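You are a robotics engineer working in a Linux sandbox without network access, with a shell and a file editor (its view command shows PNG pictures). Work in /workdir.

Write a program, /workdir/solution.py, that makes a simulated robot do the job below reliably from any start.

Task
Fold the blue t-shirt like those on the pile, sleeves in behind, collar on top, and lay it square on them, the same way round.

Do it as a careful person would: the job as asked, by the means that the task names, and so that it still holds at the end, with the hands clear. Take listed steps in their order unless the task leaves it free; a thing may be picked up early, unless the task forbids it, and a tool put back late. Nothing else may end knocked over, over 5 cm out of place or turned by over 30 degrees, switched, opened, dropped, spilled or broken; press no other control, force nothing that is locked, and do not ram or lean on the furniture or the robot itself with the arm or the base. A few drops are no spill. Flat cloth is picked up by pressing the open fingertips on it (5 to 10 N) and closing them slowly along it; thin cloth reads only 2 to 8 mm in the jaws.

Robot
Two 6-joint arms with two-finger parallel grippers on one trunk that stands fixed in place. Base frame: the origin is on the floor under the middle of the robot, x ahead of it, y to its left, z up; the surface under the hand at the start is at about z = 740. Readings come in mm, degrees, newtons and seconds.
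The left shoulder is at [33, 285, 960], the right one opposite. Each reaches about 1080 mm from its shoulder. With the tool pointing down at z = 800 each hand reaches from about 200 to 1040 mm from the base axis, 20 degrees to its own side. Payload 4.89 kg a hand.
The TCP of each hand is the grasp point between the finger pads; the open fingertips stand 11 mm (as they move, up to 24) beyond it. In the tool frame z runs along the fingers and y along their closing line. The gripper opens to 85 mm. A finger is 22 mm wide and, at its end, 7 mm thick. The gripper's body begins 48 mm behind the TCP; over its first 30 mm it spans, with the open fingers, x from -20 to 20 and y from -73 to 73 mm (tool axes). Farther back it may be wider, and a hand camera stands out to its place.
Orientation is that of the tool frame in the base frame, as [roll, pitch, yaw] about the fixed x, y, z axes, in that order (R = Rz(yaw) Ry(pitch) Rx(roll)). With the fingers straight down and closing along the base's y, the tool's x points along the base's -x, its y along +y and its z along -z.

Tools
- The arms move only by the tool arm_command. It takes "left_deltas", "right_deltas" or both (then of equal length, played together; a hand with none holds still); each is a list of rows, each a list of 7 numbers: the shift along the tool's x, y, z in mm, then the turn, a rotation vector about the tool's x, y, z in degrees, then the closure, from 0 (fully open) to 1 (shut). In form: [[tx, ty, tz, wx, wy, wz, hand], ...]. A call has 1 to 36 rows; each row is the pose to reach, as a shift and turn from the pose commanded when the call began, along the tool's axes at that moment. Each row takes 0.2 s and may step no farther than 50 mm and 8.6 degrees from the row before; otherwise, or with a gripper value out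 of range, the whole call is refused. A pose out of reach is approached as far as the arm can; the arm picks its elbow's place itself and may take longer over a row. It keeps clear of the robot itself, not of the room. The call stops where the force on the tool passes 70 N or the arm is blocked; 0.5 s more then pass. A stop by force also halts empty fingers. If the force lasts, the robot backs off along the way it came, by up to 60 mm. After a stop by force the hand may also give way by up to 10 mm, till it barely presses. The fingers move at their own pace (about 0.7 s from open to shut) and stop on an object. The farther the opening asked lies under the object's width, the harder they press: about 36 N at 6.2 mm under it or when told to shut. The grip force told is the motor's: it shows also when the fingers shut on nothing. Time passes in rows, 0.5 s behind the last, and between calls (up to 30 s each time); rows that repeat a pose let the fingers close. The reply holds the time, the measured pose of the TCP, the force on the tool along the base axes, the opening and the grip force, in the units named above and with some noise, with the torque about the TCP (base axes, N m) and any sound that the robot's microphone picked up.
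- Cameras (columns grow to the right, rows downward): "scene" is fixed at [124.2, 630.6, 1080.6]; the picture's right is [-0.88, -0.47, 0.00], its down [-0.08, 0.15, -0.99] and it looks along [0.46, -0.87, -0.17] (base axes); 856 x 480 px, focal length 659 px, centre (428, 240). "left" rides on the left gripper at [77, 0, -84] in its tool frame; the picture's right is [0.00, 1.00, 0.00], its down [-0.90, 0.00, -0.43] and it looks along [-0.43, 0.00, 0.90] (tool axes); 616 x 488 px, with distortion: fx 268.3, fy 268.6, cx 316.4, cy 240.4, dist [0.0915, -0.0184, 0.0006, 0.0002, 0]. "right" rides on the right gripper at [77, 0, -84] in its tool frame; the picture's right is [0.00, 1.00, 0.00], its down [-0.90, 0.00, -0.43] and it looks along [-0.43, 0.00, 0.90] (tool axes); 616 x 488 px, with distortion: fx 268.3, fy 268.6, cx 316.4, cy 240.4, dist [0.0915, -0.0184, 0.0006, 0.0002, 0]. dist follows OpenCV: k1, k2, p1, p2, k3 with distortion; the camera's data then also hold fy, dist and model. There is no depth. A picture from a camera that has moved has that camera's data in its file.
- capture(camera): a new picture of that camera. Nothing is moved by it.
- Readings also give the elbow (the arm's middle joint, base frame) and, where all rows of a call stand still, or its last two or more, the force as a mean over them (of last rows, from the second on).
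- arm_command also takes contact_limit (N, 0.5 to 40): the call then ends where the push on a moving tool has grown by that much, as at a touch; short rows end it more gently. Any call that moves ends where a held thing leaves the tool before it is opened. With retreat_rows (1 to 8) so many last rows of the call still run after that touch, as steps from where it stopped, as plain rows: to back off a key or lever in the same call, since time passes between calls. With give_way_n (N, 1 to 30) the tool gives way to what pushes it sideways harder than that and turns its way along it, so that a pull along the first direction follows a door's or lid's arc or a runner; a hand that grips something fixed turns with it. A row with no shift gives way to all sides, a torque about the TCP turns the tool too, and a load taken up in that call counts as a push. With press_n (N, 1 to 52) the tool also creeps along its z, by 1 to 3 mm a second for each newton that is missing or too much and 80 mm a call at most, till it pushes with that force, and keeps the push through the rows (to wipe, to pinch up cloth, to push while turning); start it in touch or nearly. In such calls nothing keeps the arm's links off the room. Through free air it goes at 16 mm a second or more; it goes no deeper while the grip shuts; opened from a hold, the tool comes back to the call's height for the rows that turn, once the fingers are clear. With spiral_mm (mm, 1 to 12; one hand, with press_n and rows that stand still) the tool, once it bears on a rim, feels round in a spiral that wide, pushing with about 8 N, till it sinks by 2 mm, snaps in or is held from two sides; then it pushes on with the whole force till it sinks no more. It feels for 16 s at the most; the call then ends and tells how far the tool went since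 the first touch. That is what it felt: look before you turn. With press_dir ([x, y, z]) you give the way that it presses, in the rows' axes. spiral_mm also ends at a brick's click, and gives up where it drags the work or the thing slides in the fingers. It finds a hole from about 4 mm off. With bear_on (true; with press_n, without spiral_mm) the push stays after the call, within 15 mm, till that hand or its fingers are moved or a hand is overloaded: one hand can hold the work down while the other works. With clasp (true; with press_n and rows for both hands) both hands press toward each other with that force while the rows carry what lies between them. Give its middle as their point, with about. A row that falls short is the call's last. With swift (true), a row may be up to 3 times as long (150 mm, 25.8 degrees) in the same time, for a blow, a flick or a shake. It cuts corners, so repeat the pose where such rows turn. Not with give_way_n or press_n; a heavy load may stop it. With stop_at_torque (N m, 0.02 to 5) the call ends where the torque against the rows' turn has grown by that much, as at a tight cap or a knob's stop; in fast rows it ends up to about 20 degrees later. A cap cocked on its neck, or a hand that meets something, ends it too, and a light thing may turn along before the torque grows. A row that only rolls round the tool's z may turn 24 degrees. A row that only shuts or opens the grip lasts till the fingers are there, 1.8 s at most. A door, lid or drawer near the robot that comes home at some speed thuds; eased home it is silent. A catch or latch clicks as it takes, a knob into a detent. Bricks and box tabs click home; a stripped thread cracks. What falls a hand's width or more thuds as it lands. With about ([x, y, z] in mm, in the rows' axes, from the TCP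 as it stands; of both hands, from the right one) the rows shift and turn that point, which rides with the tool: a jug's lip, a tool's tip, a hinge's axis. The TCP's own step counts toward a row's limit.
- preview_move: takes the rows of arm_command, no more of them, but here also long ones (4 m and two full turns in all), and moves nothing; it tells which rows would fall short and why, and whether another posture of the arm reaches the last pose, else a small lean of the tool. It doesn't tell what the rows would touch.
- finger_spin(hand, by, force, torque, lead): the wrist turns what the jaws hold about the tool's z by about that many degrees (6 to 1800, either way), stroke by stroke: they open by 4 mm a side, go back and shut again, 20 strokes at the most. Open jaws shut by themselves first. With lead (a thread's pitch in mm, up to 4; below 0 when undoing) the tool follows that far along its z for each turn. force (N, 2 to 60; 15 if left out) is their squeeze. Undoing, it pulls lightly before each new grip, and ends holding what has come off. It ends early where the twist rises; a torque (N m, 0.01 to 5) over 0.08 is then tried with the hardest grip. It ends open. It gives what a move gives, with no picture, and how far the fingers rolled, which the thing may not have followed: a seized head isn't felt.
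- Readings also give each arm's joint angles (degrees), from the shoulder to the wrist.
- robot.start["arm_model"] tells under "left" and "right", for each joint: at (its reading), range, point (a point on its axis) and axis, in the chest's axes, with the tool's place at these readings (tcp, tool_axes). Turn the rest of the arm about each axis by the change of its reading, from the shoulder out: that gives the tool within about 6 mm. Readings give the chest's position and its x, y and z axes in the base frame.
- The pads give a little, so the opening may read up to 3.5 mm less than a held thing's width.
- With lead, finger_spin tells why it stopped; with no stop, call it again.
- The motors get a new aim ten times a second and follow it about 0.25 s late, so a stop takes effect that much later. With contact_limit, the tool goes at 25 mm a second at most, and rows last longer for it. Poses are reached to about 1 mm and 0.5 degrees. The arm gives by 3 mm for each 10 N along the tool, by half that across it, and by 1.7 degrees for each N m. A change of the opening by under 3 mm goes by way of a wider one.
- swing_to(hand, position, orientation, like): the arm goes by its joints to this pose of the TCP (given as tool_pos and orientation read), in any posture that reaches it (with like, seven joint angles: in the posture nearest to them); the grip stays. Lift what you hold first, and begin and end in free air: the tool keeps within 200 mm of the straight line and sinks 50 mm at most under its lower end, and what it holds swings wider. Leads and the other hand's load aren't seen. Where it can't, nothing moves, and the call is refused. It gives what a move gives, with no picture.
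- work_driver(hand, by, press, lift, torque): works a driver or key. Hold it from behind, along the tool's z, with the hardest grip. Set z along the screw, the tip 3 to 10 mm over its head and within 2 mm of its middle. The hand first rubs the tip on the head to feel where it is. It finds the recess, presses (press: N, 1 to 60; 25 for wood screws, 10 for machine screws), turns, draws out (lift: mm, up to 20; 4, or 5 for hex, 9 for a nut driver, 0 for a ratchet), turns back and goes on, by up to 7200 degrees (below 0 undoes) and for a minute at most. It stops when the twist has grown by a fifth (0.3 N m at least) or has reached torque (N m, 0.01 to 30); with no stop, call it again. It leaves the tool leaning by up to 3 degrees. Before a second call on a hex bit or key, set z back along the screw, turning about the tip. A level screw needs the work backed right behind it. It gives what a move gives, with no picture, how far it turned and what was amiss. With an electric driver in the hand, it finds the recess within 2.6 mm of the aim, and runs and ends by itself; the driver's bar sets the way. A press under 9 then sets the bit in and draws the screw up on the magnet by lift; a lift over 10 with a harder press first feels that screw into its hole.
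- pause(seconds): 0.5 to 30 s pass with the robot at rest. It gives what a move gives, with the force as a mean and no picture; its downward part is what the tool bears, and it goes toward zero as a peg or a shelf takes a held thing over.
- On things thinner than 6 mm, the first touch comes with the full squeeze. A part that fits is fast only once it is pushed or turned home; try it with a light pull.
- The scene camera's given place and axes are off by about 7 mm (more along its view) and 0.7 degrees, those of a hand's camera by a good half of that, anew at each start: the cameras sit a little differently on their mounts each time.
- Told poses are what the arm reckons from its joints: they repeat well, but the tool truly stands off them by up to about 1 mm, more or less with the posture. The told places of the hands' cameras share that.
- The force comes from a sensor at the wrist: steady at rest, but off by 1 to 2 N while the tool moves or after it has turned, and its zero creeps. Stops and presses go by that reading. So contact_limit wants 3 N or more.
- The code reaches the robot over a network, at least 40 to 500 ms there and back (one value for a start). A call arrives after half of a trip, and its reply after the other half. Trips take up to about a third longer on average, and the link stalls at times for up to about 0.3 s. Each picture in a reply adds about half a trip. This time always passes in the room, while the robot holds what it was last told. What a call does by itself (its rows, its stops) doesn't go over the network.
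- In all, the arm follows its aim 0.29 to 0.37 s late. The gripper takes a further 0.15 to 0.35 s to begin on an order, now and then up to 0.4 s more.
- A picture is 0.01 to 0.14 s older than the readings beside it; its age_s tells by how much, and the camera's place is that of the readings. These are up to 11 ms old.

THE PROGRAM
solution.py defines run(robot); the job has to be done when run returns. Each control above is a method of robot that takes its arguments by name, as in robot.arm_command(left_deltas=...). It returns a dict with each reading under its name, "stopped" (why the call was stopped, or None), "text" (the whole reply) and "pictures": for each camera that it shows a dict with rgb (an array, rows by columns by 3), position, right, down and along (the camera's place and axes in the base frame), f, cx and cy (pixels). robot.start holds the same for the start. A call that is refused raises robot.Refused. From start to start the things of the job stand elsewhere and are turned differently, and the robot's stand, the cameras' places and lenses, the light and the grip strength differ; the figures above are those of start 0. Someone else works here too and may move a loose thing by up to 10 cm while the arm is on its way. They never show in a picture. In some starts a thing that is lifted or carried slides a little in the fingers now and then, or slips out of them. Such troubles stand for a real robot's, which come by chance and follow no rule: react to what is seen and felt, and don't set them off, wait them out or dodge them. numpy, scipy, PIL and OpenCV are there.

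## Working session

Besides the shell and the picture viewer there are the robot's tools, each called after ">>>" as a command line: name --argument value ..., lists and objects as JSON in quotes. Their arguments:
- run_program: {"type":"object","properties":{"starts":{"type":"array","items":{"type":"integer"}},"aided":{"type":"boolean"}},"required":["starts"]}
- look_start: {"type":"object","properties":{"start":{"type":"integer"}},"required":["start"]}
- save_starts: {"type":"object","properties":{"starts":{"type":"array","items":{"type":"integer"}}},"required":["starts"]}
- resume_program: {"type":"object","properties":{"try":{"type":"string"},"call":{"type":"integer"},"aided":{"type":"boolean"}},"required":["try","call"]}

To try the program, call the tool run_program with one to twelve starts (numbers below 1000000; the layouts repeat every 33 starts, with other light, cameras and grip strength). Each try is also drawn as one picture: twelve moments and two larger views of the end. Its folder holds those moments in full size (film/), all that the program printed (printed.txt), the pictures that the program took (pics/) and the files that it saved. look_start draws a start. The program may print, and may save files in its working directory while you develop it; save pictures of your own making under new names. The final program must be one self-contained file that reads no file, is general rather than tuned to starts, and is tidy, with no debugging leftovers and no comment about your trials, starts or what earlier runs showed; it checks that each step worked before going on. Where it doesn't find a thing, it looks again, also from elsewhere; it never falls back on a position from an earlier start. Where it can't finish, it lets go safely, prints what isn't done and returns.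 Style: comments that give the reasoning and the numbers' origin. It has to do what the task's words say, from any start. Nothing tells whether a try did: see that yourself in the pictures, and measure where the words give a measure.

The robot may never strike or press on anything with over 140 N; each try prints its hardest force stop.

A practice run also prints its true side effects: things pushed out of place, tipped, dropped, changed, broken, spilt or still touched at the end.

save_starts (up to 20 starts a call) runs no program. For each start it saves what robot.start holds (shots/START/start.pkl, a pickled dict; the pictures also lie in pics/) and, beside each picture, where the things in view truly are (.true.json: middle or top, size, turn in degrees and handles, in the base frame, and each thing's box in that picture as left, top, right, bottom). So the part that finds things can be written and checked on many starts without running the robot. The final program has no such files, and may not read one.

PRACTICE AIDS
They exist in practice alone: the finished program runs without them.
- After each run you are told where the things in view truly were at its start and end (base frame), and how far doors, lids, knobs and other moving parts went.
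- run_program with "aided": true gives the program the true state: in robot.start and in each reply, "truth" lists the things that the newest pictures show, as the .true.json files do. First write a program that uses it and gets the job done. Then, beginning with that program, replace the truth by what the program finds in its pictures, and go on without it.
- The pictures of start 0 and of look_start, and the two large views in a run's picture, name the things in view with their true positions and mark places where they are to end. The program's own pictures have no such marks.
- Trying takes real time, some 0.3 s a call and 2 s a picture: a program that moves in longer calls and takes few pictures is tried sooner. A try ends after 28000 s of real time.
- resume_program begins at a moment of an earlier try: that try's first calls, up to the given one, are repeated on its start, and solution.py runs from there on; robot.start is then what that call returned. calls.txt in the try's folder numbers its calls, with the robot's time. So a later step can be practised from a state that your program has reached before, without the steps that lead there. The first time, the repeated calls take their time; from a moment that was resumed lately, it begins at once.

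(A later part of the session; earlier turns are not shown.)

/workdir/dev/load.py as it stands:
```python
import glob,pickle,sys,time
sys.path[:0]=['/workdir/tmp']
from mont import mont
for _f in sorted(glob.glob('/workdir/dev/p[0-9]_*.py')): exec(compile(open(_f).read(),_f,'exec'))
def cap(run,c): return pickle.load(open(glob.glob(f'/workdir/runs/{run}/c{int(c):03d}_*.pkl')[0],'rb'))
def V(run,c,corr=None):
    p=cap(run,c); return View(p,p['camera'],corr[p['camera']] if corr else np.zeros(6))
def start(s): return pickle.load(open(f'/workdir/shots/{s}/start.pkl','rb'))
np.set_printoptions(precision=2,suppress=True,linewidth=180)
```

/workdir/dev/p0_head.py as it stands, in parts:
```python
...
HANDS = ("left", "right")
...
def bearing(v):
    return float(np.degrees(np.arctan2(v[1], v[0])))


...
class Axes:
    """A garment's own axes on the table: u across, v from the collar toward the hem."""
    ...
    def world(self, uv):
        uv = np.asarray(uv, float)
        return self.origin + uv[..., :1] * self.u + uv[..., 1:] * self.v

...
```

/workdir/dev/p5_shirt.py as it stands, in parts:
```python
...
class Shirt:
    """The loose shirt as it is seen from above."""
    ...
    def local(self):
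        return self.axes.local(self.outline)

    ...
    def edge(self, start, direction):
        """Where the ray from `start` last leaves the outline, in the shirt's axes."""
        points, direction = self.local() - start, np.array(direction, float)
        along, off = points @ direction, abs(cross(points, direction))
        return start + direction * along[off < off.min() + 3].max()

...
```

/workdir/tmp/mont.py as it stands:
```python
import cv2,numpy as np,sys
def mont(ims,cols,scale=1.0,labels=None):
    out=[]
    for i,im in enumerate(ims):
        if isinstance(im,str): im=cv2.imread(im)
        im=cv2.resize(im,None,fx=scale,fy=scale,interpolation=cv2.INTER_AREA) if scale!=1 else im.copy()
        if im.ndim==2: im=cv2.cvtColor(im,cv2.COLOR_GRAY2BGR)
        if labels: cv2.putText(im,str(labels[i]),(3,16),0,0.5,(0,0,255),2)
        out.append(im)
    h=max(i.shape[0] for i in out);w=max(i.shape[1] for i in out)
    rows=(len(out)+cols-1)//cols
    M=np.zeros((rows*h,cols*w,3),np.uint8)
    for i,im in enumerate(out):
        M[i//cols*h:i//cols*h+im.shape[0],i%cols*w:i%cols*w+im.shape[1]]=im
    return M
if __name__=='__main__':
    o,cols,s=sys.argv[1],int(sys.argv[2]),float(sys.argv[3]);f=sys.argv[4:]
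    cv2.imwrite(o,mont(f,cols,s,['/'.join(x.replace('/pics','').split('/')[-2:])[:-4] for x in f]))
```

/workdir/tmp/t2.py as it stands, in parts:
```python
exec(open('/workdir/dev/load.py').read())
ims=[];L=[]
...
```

>>> run_program --starts '[170,174,178,183,186,188,193,197,176,191,184,172]' --aided true

```text
start 170: the program ran to its end; ended at 319 s after 153 calls; force stops 0; side effects: none; picture: runs/025_start170/film.png
truly, at the start (base frame, mm): blue t-shirt middle [486.0, -219.0, 766.0], its own corners (two of the hem, then the upper outer ends) [[504.0, -224.0, 741.0], [465.0, -170.0, 741.0], [439.0, -137.0, 745.0], [559.0, -285.0, 741.0]], the middle of its top edge [473.0, -105.0, 741.0], 24% lying open; folded blue t-shirt middle [539.0, 84.0, 792.0], turned -107.0 degrees; folded blue t-shirt middle [539.0, 73.0, 771.0], turned -106.0 degrees; folded blue t-shirt middle [546.0, 79.0, 750.0], turned -109.0 degrees; touch-up case middle [685.0, -645.0, 755.0], turned -90.0 degrees
truly, at the end (base frame, mm): blue t-shirt middle [521.0, 96.0, 815.0], its own corners (two of the hem, then the upper outer ends) [[598.0, 146.0, 810.0], [530.0, -33.0, 790.0], [592.0, 140.0, 822.0], [553.0, 67.0, 809.0]], the middle of its top edge [646.0, 43.0, 803.0], 33% lying open; folded blue t-shirt middle [539.0, 84.0, 792.0], turned -107.0 degrees; folded blue t-shirt middle [539.0, 73.0, 771.0], turned -106.0 degrees; folded blue t-shirt middle [546.0, 79.0, 750.0], turned -109.0 degrees

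start 174: the program ran to its end; ended at 292 s after 148 calls; force stops 0; side effects: none; picture: runs/025_start174/film.png
truly, at the start (base frame, mm): blue t-shirt middle [660.0, -90.0, 766.0], its own corners (two of the hem, then the upper outer ends) [[677.0, -97.0, 741.0], [646.0, -39.0, 741.0], [625.0, -2.0, 745.0], [723.0, -166.0, 741.0]], the middle of its top edge [663.0, 25.0, 741.0], 24% lying open; folded blue t-shirt middle [668.0, 249.0, 792.0], turned -95.0 degrees; folded blue t-shirt middle [671.0, 239.0, 771.0], turned -94.0 degrees; folded blue t-shirt middle [677.0, 242.0, 750.0], turned -97.0 degrees; touch-up case middle [885.0, -495.0, 755.0], turned -90.0 degrees; shoe brush middle [775.0, -645.0, 757.0], turned 2.0 degrees
truly, at the end (base frame, mm): blue t-shirt middle [652.0, 250.0, 817.0], its own corners (two of the hem, then the upper outer ends) [[722.0, 322.0, 813.0], [710.0, 140.0, 795.0], [706.0, 273.0, 809.0], [694.0, 223.0, 818.0]], the middle of its top edge [779.0, 240.0, 804.0], 31% lying open; folded blue t-shirt middle [668.0, 249.0, 792.0], turned -95.0 degrees; folded blue t-shirt middle [671.0, 239.0, 771.0], turned -94.0 degrees; folded blue t-shirt middle [677.0, 242.0, 750.0], turned -97.0 degrees

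start 178: the program ran to its end; ended at 298 s after 141 calls; force stops 0; side effects: none; picture: runs/025_start178/film.png
truly, at the start (base frame, mm): blue t-shirt middle [385.0, -196.0, 766.0], its own corners (two of the hem, then the upper outer ends) [[402.0, -204.0, 741.0], [376.0, -143.0, 741.0], [359.0, -105.0, 745.0], [441.0, -277.0, 741.0]], the middle of its top edge [399.0, -82.0, 741.0], 24% lying open; touch-up case middle [635.0, -595.0, 755.0], turned -90.0 degrees; folded blue t-shirt middle [393.0, 146.0, 792.0], turned -89.0 degrees; folded blue t-shirt middle [399.0, 141.0, 771.0], turned -88.0 degrees; folded blue t-shirt middle [403.0, 145.0, 750.0], turned -90.0 degrees; shoe brush middle [525.0, -745.0, 757.0], turned 2.0 degrees; cream jar middle [635.0, -752.0, 758.0], turned -90.0 degrees
truly, at the end (base frame, mm): blue t-shirt middle [368.0, 145.0, 818.0], its own corners (two of the hem, then the upper outer ends) [[443.0, 222.0, 809.0], [392.0, 54.0, 803.0], [404.0, 156.0, 815.0], [415.0, 130.0, 803.0]], the middle of its top edge [511.0, 133.0, 801.0], 31% lying open; folded blue t-shirt middle [392.0, 146.0, 792.0], turned -89.0 degrees; folded blue t-shirt middle [399.0, 141.0, 771.0], turned -88.0 degrees; folded blue t-shirt middle [403.0, 145.0, 750.0], turned -90.0 degrees

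start 183: the program ran to its end; ended at 235 s after 117 calls; force stops 0; side effects: none; picture: runs/025_start183/film.png
truly, at the start (base frame, mm): blue t-shirt middle [567.0, -41.0, 766.0], its own corners (two of the hem, then the upper outer ends) [[582.0, -53.0, 741.0], [570.0, 13.0, 741.0], [561.0, 54.0, 745.0], [604.0, -132.0, 741.0]], the middle of its top edge [606.0, 67.0, 741.0], 24% lying open; folded blue t-shirt middle [599.0, 292.0, 792.0], turned -86.0 degrees; folded blue t-shirt middle [605.0, 290.0, 771.0], turned -85.0 degrees; folded blue t-shirt middle [610.0, 294.0, 750.0], turned -88.0 degrees; touch-up case middle [785.0, -445.0, 755.0], turned -90.0 degrees
truly, at the end (base frame, mm): blue t-shirt middle [666.0, -70.0, 749.0], its own corners (two of the hem, then the upper outer ends) [[743.0, -276.0, 755.0], [638.0, -285.0, 763.0], [682.0, 26.0, 755.0], [609.0, 21.0, 751.0]], the middle of its top edge [638.0, 120.0, 742.0], 51% lying open; folded blue t-shirt middle [599.0, 292.0, 792.0], turned -86.0 degrees
the cloth is out of reach

start 186: the program ran to its end; ended at 280 s after 143 calls; force stops 0; side effects: none; picture: runs/025_start186/film.png
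truly, at the start (base frame, mm): blue t-shirt middle [587.0, -160.0, 766.0], its own corners (two of the hem, then the upper outer ends) [[606.0, -163.0, 741.0], [561.0, -114.0, 741.0], [532.0, -83.0, 745.0], [667.0, -219.0, 741.0]], the middle of its top edge [563.0, -48.0, 741.0], 24% lying open; folded blue t-shirt middle [546.0, 131.0, 792.0], turned -93.0 degrees; folded blue t-shirt middle [550.0, 122.0, 771.0], turned -92.0 degrees; folded blue t-shirt middle [555.0, 126.0, 750.0], turned -95.0 degrees; touch-up case middle [785.0, -595.0, 755.0], turned -90.0 degrees; shoe brush middle [675.0, -745.0, 757.0], turned 2.0 degrees
truly, at the end (base frame, mm): blue t-shirt middle [534.0, 133.0, 817.0], its own corners (two of the hem, then the upper outer ends) [[631.0, 222.0, 803.0], [602.0, 83.0, 808.0], [582.0, 170.0, 820.0], [559.0, 90.0, 827.0]], the middle of its top edge [659.0, 123.0, 804.0], 30% lying open; folded blue t-shirt middle [546.0, 131.0, 792.0], turned -93.0 degrees; folded blue t-shirt middle [550.0, 122.0, 771.0], turned -92.0 degrees; folded blue t-shirt middle [555.0, 126.0, 750.0], turned -95.0 degrees

start 188: the program ran to its end; ended at 254 s after 130 calls; force stops 0; side effects: none; picture: runs/025_start188/film.png
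truly, at the start (base frame, mm): blue t-shirt middle [602.0, -131.0, 766.0], its own corners (two of the hem, then the upper outer ends) [[619.0, -139.0, 741.0], [592.0, -78.0, 741.0], [575.0, -40.0, 745.0], [659.0, -212.0, 741.0]], the middle of its top edge [615.0, -17.0, 741.0], 24% lying open; folded blue t-shirt middle [565.0, 200.0, 792.0], turned -95.0 degrees; folded blue t-shirt middle [568.0, 190.0, 771.0], turned -94.0 degrees; folded blue t-shirt middle [573.0, 193.0, 750.0], turned -97.0 degrees; touch-up case middle [835.0, -545.0, 755.0], turned -90.0 degrees
truly, at the end (base frame, mm): blue t-shirt middle [560.0, 203.0, 812.0], its own corners (two of the hem, then the upper outer ends) [[593.0, 289.0, 782.0], [585.0, 106.0, 803.0], [650.0, 168.0, 803.0], [634.0, 221.0, 812.0]], the middle of its top edge [688.0, 193.0, 786.0], 38% lying open; folded blue t-shirt middle [565.0, 200.0, 792.0], turned -95.0 degrees; folded blue t-shirt middle [568.0, 190.0, 771.0], turned -94.0 degrees; folded blue t-shirt middle [573.0, 193.0, 750.0], turned -97.0 degrees

start 193: the program crashed; ended at 37 s after 21 calls; force stops 0; side effects: none; picture: runs/025_start193/film.png
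truly, at the start (base frame, mm): blue t-shirt middle [522.0, -182.0, 766.0], its own corners (two of the hem, then the upper outer ends) [[537.0, -193.0, 741.0], [520.0, -129.0, 741.0], [508.0, -88.0, 745.0], [565.0, -271.0, 741.0]], the middle of its top edge [552.0, -72.0, 741.0], 24% lying open; folded blue t-shirt middle [449.0, 132.0, 792.0], turned -92.0 degrees; folded blue t-shirt middle [453.0, 124.0, 771.0], turned -91.0 degrees; folded blue t-shirt middle [458.0, 128.0, 750.0], turned -94.0 degrees; touch-up case middle [735.0, -595.0, 755.0], turned -90.0 degrees
truly, at the end (base frame, mm): blue t-shirt middle [522.0, -182.0, 766.0], its own corners (two of the hem, then the upper outer ends) [[537.0, -193.0, 741.0], [520.0, -129.0, 741.0], [508.0, -88.0, 745.0], [565.0, -271.0, 741.0]], the middle of its top edge [552.0, -72.0, 741.0], 24% lying open
Traceback (most recent call last):
  File "solution.py", line 1238, in run
    sh=j.look(np.array(r.truth["blue t-shirt"]["centre"][:2]))
  File "solution.py", line 1227, in look
    return s.note(sh)
           ~~~~~~^^^^
  File "solution.py", line 1223, in note
    LOG("#shirt",s.robot.n,R1(sh.axes.origin),round(sh.axes.collar,1),"spread %.2f misfit %.1f flaw %.0f %.0f"%(sh.spread,getattr(sh,"misfit",0),sh.flaw(1),sh.flaw(-1)),sh.face_up,"L",R1([sh.edge(np.array([u,0]),(0,1))[1] for u in(-50,0,50)]),"W",R1([[sh.edge(np.array([0,v]),(k,0))[0] for k in(-1,1)] for v in(60,120,190,280,370) if v<sh.local()[:,1].max()]))
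                                                                                                                                                            ~~~~~~~^^^^
  File "solution.py", line 657, in flaw
    return max(cKDTree(points).query(pattern)[0].max(), cKDTree(PATTERN).query(points[points[:, 0] > 0])[0].max())
                                                        ~~~~~~~~~~~~~~~~~~~~~~~~~~~~~~~~~~~~~~~~~~~~~~~~~~~~~~~^^
ValueError: zero-size array to reduction operation maximum which has no identity

start 197: the program ran to its end; ended at 287 s after 154 calls; force stops 0; side effects: none; picture: runs/025_start197/film.png
truly, at the start (base frame, mm): blue t-shirt middle [621.0, -78.0, 766.0], its own corners (two of the hem, then the upper outer ends) [[639.0, -82.0, 741.0], [599.0, -29.0, 741.0], [573.0, 4.0, 745.0], [695.0, -143.0, 741.0]], the middle of its top edge [607.0, 36.0, 741.0], 24% lying open; folded blue t-shirt middle [618.0, 242.0, 792.0], turned -99.0 degrees; folded blue t-shirt middle [620.0, 228.0, 771.0], turned -98.0 degrees; folded blue t-shirt middle [626.0, 233.0, 750.0], turned -101.0 degrees; touch-up case middle [835.0, -495.0, 755.0], turned -90.0 degrees
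truly, at the end (base frame, mm): blue t-shirt middle [605.0, 241.0, 819.0], its own corners (two of the hem, then the upper outer ends) [[698.0, 299.0, 806.0], [666.0, 164.0, 808.0], [656.0, 276.0, 824.0], [649.0, 223.0, 810.0]], the middle of its top edge [730.0, 216.0, 803.0], 29% lying open; folded blue t-shirt middle [618.0, 242.0, 792.0], turned -99.0 degrees; folded blue t-shirt middle [620.0, 228.0, 771.0], turned -98.0 degrees; folded blue t-shirt middle [626.0, 233.0, 750.0], turned -101.0 degrees

start 176: the program ran to its end; ended at 263 s after 145 calls; force stops 0; side effects: none; picture: runs/025_start176/film.png
truly, at the start (base frame, mm): blue t-shirt middle [367.0, -36.0, 766.0], its own corners (two of the hem, then the upper outer ends) [[386.0, -37.0, 741.0], [338.0, 8.0, 741.0], [306.0, 36.0, 745.0], [452.0, -88.0, 741.0]], the middle of its top edge [334.0, 73.0, 741.0], 24% lying open; folded blue t-shirt middle [381.0, 264.0, 792.0], turned -83.0 degrees; touch-up case middle [635.0, -445.0, 755.0], turned -90.0 degrees; folded blue t-shirt middle [387.0, 263.0, 771.0], turned -82.0 degrees; folded blue t-shirt middle [392.0, 268.0, 750.0], turned -85.0 degrees
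truly, at the end (base frame, mm): blue t-shirt middle [370.0, 262.0, 817.0], its own corners (two of the hem, then the upper outer ends) [[426.0, 319.0, 811.0], [427.0, 240.0, 807.0], [415.0, 283.0, 817.0], [425.0, 238.0, 812.0]], the middle of its top edge [501.0, 272.0, 801.0], 30% lying open; folded blue t-shirt middle [381.0, 264.0, 792.0], turned -83.0 degrees; folded blue t-shirt middle [387.0, 263.0, 771.0], turned -82.0 degrees; folded blue t-shirt middle [392.0, 268.0, 750.0], turned -85.0 degrees

start 191: the program ran to its end; ended at 289 s after 156 calls; force stops 0; side effects: none; picture: runs/025_start191/film.png
truly, at the start (base frame, mm): blue t-shirt middle [488.0, -36.0, 766.0], its own corners (two of the hem, then the upper outer ends) [[503.0, -48.0, 741.0], [490.0, 17.0, 741.0], [482.0, 58.0, 745.0], [526.0, -128.0, 741.0]], the middle of its top edge [526.0, 72.0, 741.0], 24% lying open; touch-up case middle [685.0, -495.0, 755.0], turned -90.0 degrees; folded blue t-shirt middle [509.0, 235.0, 792.0], turned -103.0 degrees; folded blue t-shirt middle [510.0, 222.0, 771.0], turned -102.0 degrees; folded blue t-shirt middle [516.0, 228.0, 750.0], turned -105.0 degrees; cream jar middle [685.0, -652.0, 758.0], turned -90.0 degrees; shoe brush middle [575.0, -645.0, 757.0], turned 2.0 degrees
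truly, at the end (base frame, mm): blue t-shirt middle [501.0, 242.0, 818.0], its own corners (two of the hem, then the upper outer ends) [[567.0, 259.0, 806.0], [556.0, 177.0, 809.0], [585.0, 235.0, 803.0], [532.0, 196.0, 815.0]], the middle of its top edge [632.0, 236.0, 798.0], 29% lying open; folded blue t-shirt middle [509.0, 235.0, 792.0], turned -103.0 degrees; folded blue t-shirt middle [510.0, 222.0, 771.0], turned -102.0 degrees; folded blue t-shirt middle [516.0, 228.0, 750.0], turned -105.0 degrees

start 184: the program ran to its end; ended at 323 s after 152 calls; force stops 0; side effects: none; picture: runs/025_start184/film.png
truly, at the start (base frame, mm): blue t-shirt middle [486.0, -29.0, 766.0], its own corners (two of the hem, then the upper outer ends) [[505.0, -32.0, 741.0], [460.0, 17.0, 741.0], [431.0, 48.0, 745.0], [566.0, -88.0, 741.0]], the middle of its top edge [462.0, 83.0, 741.0], 24% lying open; folded blue t-shirt middle [497.0, 243.0, 792.0], turned -100.0 degrees; folded blue t-shirt middle [499.0, 229.0, 771.0], turned -99.0 degrees; folded blue t-shirt middle [505.0, 234.0, 750.0], turned -101.0 degrees; touch-up case middle [685.0, -495.0, 755.0], turned -90.0 degrees
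truly, at the end (base frame, mm): blue t-shirt middle [481.0, 250.0, 818.0], its own corners (two of the hem, then the upper outer ends) [[544.0, 319.0, 804.0], [510.0, 162.0, 804.0], [510.0, 273.0, 812.0], [511.0, 224.0, 807.0]], the middle of its top edge [613.0, 213.0, 801.0], 31% lying open; folded blue t-shirt middle [497.0, 243.0, 792.0], turned -100.0 degrees; folded blue t-shirt middle [499.0, 229.0, 771.0], turned -99.0 degrees; folded blue t-shirt middle [505.0, 234.0, 750.0], turned -101.0 degrees

start 172: the program ran to its end; ended at 164 s after 90 calls; force stops 0; side effects: none; picture: runs/025_start172/film.png
truly, at the start (base frame, mm): blue t-shirt middle [666.0, -31.0, 766.0], its own corners (two of the hem, then the upper outer ends) [[682.0, -20.0, 741.0], [616.0, -13.0, 741.0], [574.0, -9.0, 745.0], [765.0, -22.0, 741.0]], the middle of its top edge [574.0, 38.0, 741.0], 24% lying open; folded blue t-shirt middle [508.0, 252.0, 792.0], turned -38.0 degrees; folded blue t-shirt middle [513.0, 255.0, 771.0], turned -37.0 degrees; folded blue t-shirt middle [513.0, 263.0, 750.0], turned -40.0 degrees
truly, at the end (base frame, mm): blue t-shirt middle [763.0, 3.0, 750.0], its own corners (two of the hem, then the upper outer ends) [[834.0, 192.0, 755.0], [958.0, 118.0, 754.0], [676.0, -58.0, 757.0], [737.0, -105.0, 757.0]], the middle of its top edge [664.0, -168.0, 742.0], 49% lying open; folded blue t-shirt middle [508.0, 252.0, 792.0], turned -38.0 degrees; folded blue t-shirt middle [513.0, 255.0, 771.0], turned -37.0 degrees
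the cloth is out of reach
```

```bash
cd /workdir/tmp; cat > sum.py <<'E'
"""sum.py run: one line per start"""
import sys,glob,re
for f in sorted(glob.glob(f'/workdir/runs/{sys.argv[1]}_start*/log.txt')):
    L=[l.strip() for l in open(f)]; out=[f.split('start')[1].split('/')[0]]; n=0
    for l in L:
        if l.startswith('#V'): out.append(l[1:].replace(' ','_'))
        if l.startswith('#shirt'):
            m=re.search(r'spread (\S+) misfit (\S+) flaw (\S+) (\S+) (\w).* L (.*) W (.*)',l); n+=1
            if m[2]!='0.0':
                if n>2: out.append(f'{m[1][1:] if m[1][0]=="0" else m[1]}/{m[3]},{m[4]}{"U" if m[5]=="T" else "D"}')
            elif float(m[1])<.62:
                W=eval(m[7]); out.append(('W'+' '.join(f'{-a}:{b}' for a,b in W)) if len(W)>3 else 'L'+m[6].replace(' ',''))
        if l.startswith('#width'): out.append('g'+l[8:-1].replace(' ','')) if any(o[0]=='W' for o in out) else 0
        if l.startswith('#final'): out.append(l.split("top_z")[-1][2:-3] if 'top_z' in l else l[6:])
        if l.startswith(('#why','#!')): out.append(l[:70])
    out.append('retries %d'%(sum('press_n' in l for l in L)-2*sum(l.startswith('#width') for l in L)))
    print(*out)
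E
python3 sum.py 025; rm -f a.png; python3 seq.py a.png 240 8 -4,-2,-1,f 025_start{170,186,174,178,188,197,176,191,184} 2>/dev/null
```

```text
170 V_0_0_0_0 .96/15,27D .93/43,39U .98/24,11D W95:86 96:82 97:81 98:73 88:107 g3.2,3.2 L[220,225,223] g6.8,6.8  842 retries 0
172 V_0_10_10_0 .97/24,17D W96:83 100:84 96:79 96:67 89:69 #why 7 down pinch [] gap 1 [[846, 208, 748, -34, 21, -26], [920, 143,  #why 14 laid low [('right', 'spin', 1)] gap 33 [[637, -97, 762, -28, 1 #why 15 None low [('right', 'spin', 2)] gap 31 [[623, -118, 830, -28,  retries 0
174 V_0_10_10_0 .97/11,13U .91/27,50D .97/21,9D W94:69 92:76 94:81 92:82 86:74 g6.0,2.8 L[220,220,221] g8.1,7.6  843 retries 0
176 V_0_10_10_0 .85/81,82U .97/10,17D W95:93 95:97 94:94 90:88 82:83 g4.3,5.9 L[221,221,221] g8.5,7.9  841 retries 0
178 V_5_10_10_0 .97/16,23U .94/27,19D W99:87 99:92 96:92 95:99 85:87 g6.0,5.3 L[214,217,221] g6.5,7.2  843 retries 0
183 V_0_10_0_20 .87/20,66U .94/31,38D .98/18,15D W94:89 96:92 96:91 95:91 71:81 #why 7 down pinch [] gap 2 [[739, -282, 747, -193, 26, 4], [625, -301, #why 10 None low [('left', 'spin', 2)] gap 43 [[726, -114, 897, -196,  #why 13 None low [('left', 'spin', 2)] gap 29 [[708, 37, 817, -199, 8, retries 0
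184 V_0_0_0_0 .75/69,92D .91/33,45U .97/16,22D W95:75 95:75 96:74 100:55 92:56 g2.8,2.0 L[221,229,223] g7.2,6.0  845 retries 0
186 V_0_0_0_0 1.00/9,15U .98/31,16D 1.00/14,8D W94:94 94:93 92:92 88:90 76:84 g3.3,4.4 L[205,205,208] g8.4,7.3  839 retries 0
188 V_0_10_10_20 .89/52,42U .95/20,22D W89:94 95:96 94:95 93:95 79:87 g3.5,1.6 L[236,244,233] g2.4,2.4  835 retries 0
191 V_5_14_0_0 .87/44,30U .95/21,33D 1.00/12,8D W89:89 89:81 88:64 86:65 85:56 g2.9,3.2 L[216,217,218] g6.8,6.8  843 retries 1
193 V_5_14_14_0 retries 0
197 V_0_0_10_20 .99/8,16U .94/33,49D 1.00/10,10D W101:81 103:81 101:69 101:64 80:74 g3.2,7.2 L[224,225,224] g8.7,8.4  845 retries 0
```

View /workdir/tmp/a.png

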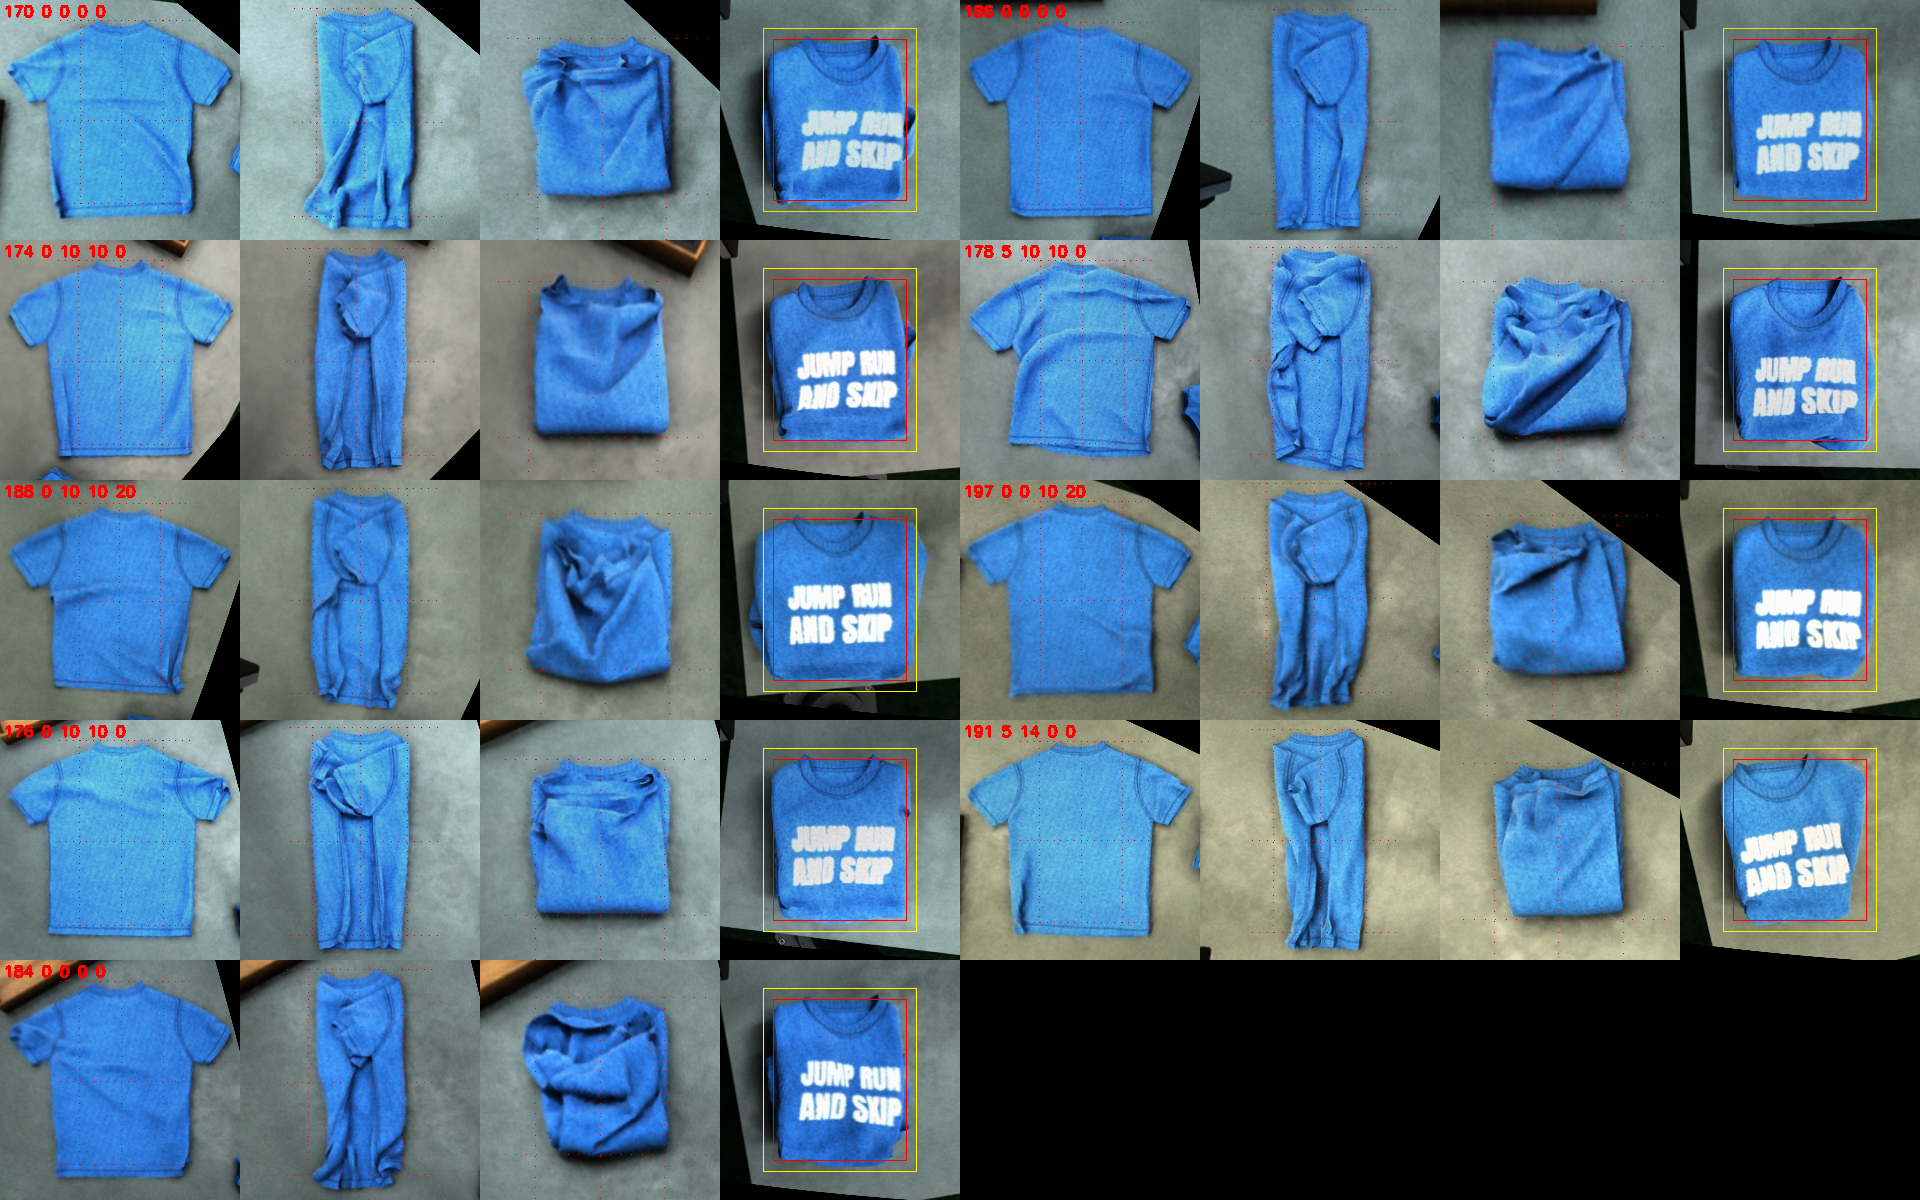

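```bash
cd /workdir/tmp; cat > t.py <<'E'
exec(open('/workdir/dev/load.py').read())
for d in sorted(glob.glob('/workdir/runs/025_*')):
    S=sorted(glob.glob(d+'/s[0-9]*.pk')); H=sorted(glob.glob(d+'/h[0-9]*.pk')); L=[l for l in open(d+'/log.txt') if l.startswith('#hold')]; G=[l[7:-1] for l in open(d+'/log.txt') if l.startswith('#width')]
    for k in [i for i,l in enumerate(L) if 'fold' in l][:2]:
        h=pickle.load(open(H[k],'rb')); a=pickle.load(open(S[k],'rb')); b=pickle.load(open(S[k+1],'rb')); A=Axes(a['origin'],a['collar']); P=np.array(h['pts'][0][1]); E=np.array(h['pts'][1][1])
        l=A.local(P[:,:2]); side=np.sign(l[0,0]); o=np.argsort(l[:,1]); sh=Shirt(b['outline'],False,A); B=Axes(b['origin'],b['collar']); f=lambda v:(A.local(A.origin+v[:2])*[side,1])
        print(d[-3:],int(side),*['%s way%4.0f lean%s>%s end%s'%(HANDS[i][0],bearing(-f(h['shifts'][HANDS[i]])),f(P[i,4:]).round().astype(int),f(E[i,4:]).round().astype(int),(A.local(E[i,:2])*[side,1]).round().astype(int)) for i in o],G[k],'W',[int(side*sh.edge(np.array([0,v]),(side,0))[0]) for v in(60,120,190,280,370)],'drag',[int(side*A.local(B.world((0,v)))[0]) for v in(0,430)])
E
python3 t.py | sed 's/  */ /g;s/\[ /[/g'
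```

```text
170 1 r way -0 lean[0 0]>[0 0] end[-27 117] l way -60 lean[28 16]>[26 7] end[76 412] [4.0, 3.2] W [105, 99, 90, 78, 83] drag [23, -11]
170 -1 r way -0 lean[0 0]>[0 0] end[-18 124] l way -0 lean[0 0]>[0 0] end[55 404] [3.2, 2.5] W [96, 96, 96, 97, 87] drag [1, 0]
172 1 r way 0 lean[0 0]>[0 0] end[-31 111] l way -40 lean[15 18]>[12 2] end[75 405] [2.7, 1.9] W [89, 90, 84, 67, 69] drag [8, -2]
172 -1 r way 0 lean[0 8]>[0 0] end[-20 118] l way 0 lean[0 0]>[0 0] end[50 392] [2.7, 2.7] W [89, 93, 91, 92, 85] drag [-7, -2]
174 1 r way 40 lean[15 -18]>[0 0] end[-23 115] l way 0 lean[0 8]>[0 0] end[69 407] [6.4, 2.8] W [69, 76, 81, 81, 74] drag [1, 0]
174 -1 r way 0 lean[0 0]>[0 0] end[-21 115] l way 0 lean[0 0]>[0 0] end[49 399] [3.2, 2.8] W [91, 89, 91, 90, 84] drag [-2, -1]
176 1 r way 0 lean[0 0]>[0 0] end[-23 125] l way 0 lean[0 0]>[0 0] end[46 398] [3.6, 2.9] W [90, 94, 93, 89, 85] drag [0, 0]
176 -1 r way -0 lean[0 0]>[0 0] end[-17 118] l way -0 lean[0 0]>[0 0] end[52 405] [3.2, 2.9] W [93, 92, 91, 88, 80] drag [-1, -1]
178 1 r way 0 lean[-5 0]>[0 0] end[-26 139] l way 20 lean[1 -17]>[0 0] end[47 380] [2.4, 2.9] W [87, 91, 91, 98, 86] drag [0, 0]
178 -1 r way 0 lean[-5 0]>[0 0] end[-15 112] l way 0 lean[-5 0]>[0 0] end[60 403] [3.6, 2.9] W [95, 95, 94, 92, 84] drag [-4, 0]
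183 1 l way -0 lean[0 0]>[17 2] end[-27 114] r way -0 lean[0 0]>[17 2] end[69 407] [2.5, 3.6] W [90, 93, 92, 90, 82] drag [1, 1]
183 -1 l way 0 lean[0 8]>[17 3] end[-20 106] r way 0 lean[0 0]>[17 3] end[63 405] [2.5, 2.9] W [94, 95, 96, 95, 72] drag [0, 1]
184 1 r way 0 lean[0 0]>[0 0] end[-25 122] l way -40 lean[15 18]>[12 3] end[66 408] [3.2, 2.5] W [78, 78, 76, 55, 52] drag [5, -3]
184 -1 r way 0 lean[0 0]>[0 0] end[-17 112] l way 0 lean[0 0]>[0 0] end[69 401] [3.5, 3.2] W [92, 92, 93, 98, 91] drag [-3, 0]
186 1 r way -0 lean[0 0]>[0 0] end[-26 107] l way -0 lean[0 0]>[0 0] end[55 400] [2.9, 2.4] W [93, 94, 92, 92, 88] drag [0, 3]
186 -1 r way -0 lean[0 0]>[0 0] end[-24 121] l way -0 lean[0 0]>[0 0] end[47 404] [3.3, 3.3] W [91, 91, 91, 86, 76] drag [-2, 0]
188 1 r way -0 lean[0 0]>[17 2] end[-29 116] l way -0 lean[0 0]>[17 2] end[61 393] [2.7, 1.9] W [96, 98, 96, 94, 85] drag [1, 0]
188 -1 r way 0 lean[0 0]>[17 3] end[-26 115] l way 0 lean[0 0]>[17 3] end[61 401] [5.9, 2.4] W [89, 95, 94, 93, 79] drag [0, 0]
191 1 r way -0 lean[-5 0]>[0 0] end[-28 121] l way -20 lean[1 17]>[0 0] end[60 405] [3.2, 2.3] W [89, 77, 60, 66, 57] drag [1, -1]
191 -1 r way -20 lean[-2 9]>[0 0] end[-26 112] l way 0 lean[-5 0]>[0 0] end[55 409] [3.2, 2.9] W [80, 81, 81, 81, 80] drag [-9, -2]
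197 1 r way -20 lean[0 0]>[17 -2] end[-29 113] l way -40 lean[21 25]>[23 7] end[50 413] [2.9, 3.2] W [92, 83, 66, 66, 72] drag [11, -4]
197 -1 r way 0 lean[0 0]>[16 4] end[-20 125] l way 0 lean[0 0]>[6 10] end[48 402] [3.2, 2.9] W [87, 90, 91, 94, 75] drag [-16, 0]
```

```bash
cd /workdir/tmp; rm -f a.png; python3 seq.py a.png 330 4 -3 025_start{191,184,197,174,170,178,186,176} 2>/dev/null; grep -A9 "^#hold fold" ../runs/025_start191/log.txt | head -14 | sed 's/.press_dir.*}//' | cut -c1-190
```

```text
#hold fold 6.3 [('down', [[740, -247, 744, -14, 17, 1], [469, -382, 741, 6, -1, 5]]), ('laid', [[735, -169, 752, -51, 0, 0], [444, -112, 752, -31, 0, 0]])]
101 arm_c 17  t=190.8 w=675 |L p 731 -246 851 f 1.7 -2.1 -2.8 g 44.5 |R p 468 -385 854 f 0.1 -0.4 -2.3 g 44.5
102 pause 0 {'seconds': 0.5} t=191.9 w=676 |L p 732 -246 852 f 1.7 -2.7 -2.9 g 44.5 |R p 468 -384 854 f 0.0 -0.5 -1.8 g 44.5
103 arm_c 5  t=193.6 w=679 |L p 734 -248 766 f 2.1 -2.7 -2.7 g 44.5 |R p 469 -384 765 f 0.8 -0.6 -1.1 g 44.5
104 arm_c 6 {'press_n': 5.2,  t=195.6 w=692 |L p 733 -248 767 f 1.8 -2.8 -2.6 g 44.5 |R p 468 -362 766 f -0.3 -3.7 7.1 g 2.3
105 arm_c 6 {'press_n': 4.1,  t=197.5 w=704 |L p 738 -228 767 f 0.3 -6.2 6.5 g 3.2 |R p 468 -362 766 f 1.3 -1.5 3.5 g 2.3
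#width [3.2, 2.3]
106 arm_c 13  t=200.8 w=728 |L p 736 -167 772 f 2.6 -5.2 -2.5 g 3.2 |R p 444 -112 773 f 0.2 -0.7 1.5 g 2.3
107 capture scene {'own_corners': [[740.0, 44.0, 752.0], [755.0, -189.0, 758.0], [435.0, -106.0, 754.0], [402.0, 95.0, 755.0]], 'neck': [339.0, -157.0, 742.0], 'lies_open': 0.7, 'top_z': 783
108 arm_c 3  t=202.3 w=743 |L p 734 -152 771 f 2.7 -5.2 -3.4 g 30.0 |R p 442 -97 774 f 0.0 -0.5 0.4 g 30.4
--
#hold fold 2.9 [('down', [[722, 36, 741, 7, 1, -5], [401, 95, 742, 27, 9, -1]]), ('laid', [[728, -54, 752, 39, 0, 0], [443, -167, 752, 59, 0, 0]])]
113 arm_c 13  t=211.1 w=760 |L p 721 39 854 f 1.6 -1.7 -1.0 g 43.9 |R p 398 97 855 f 0.9 0.4 -1.6 g 43.9
114 pause 0 {'seconds': 0.5} t=212.2 w=760 |L p 721 38 854 f 1.6 -1.7 -1.2 g 43.9 |R p 398 97 855 f 1.4 0.1 -2.0 g 43.9
```

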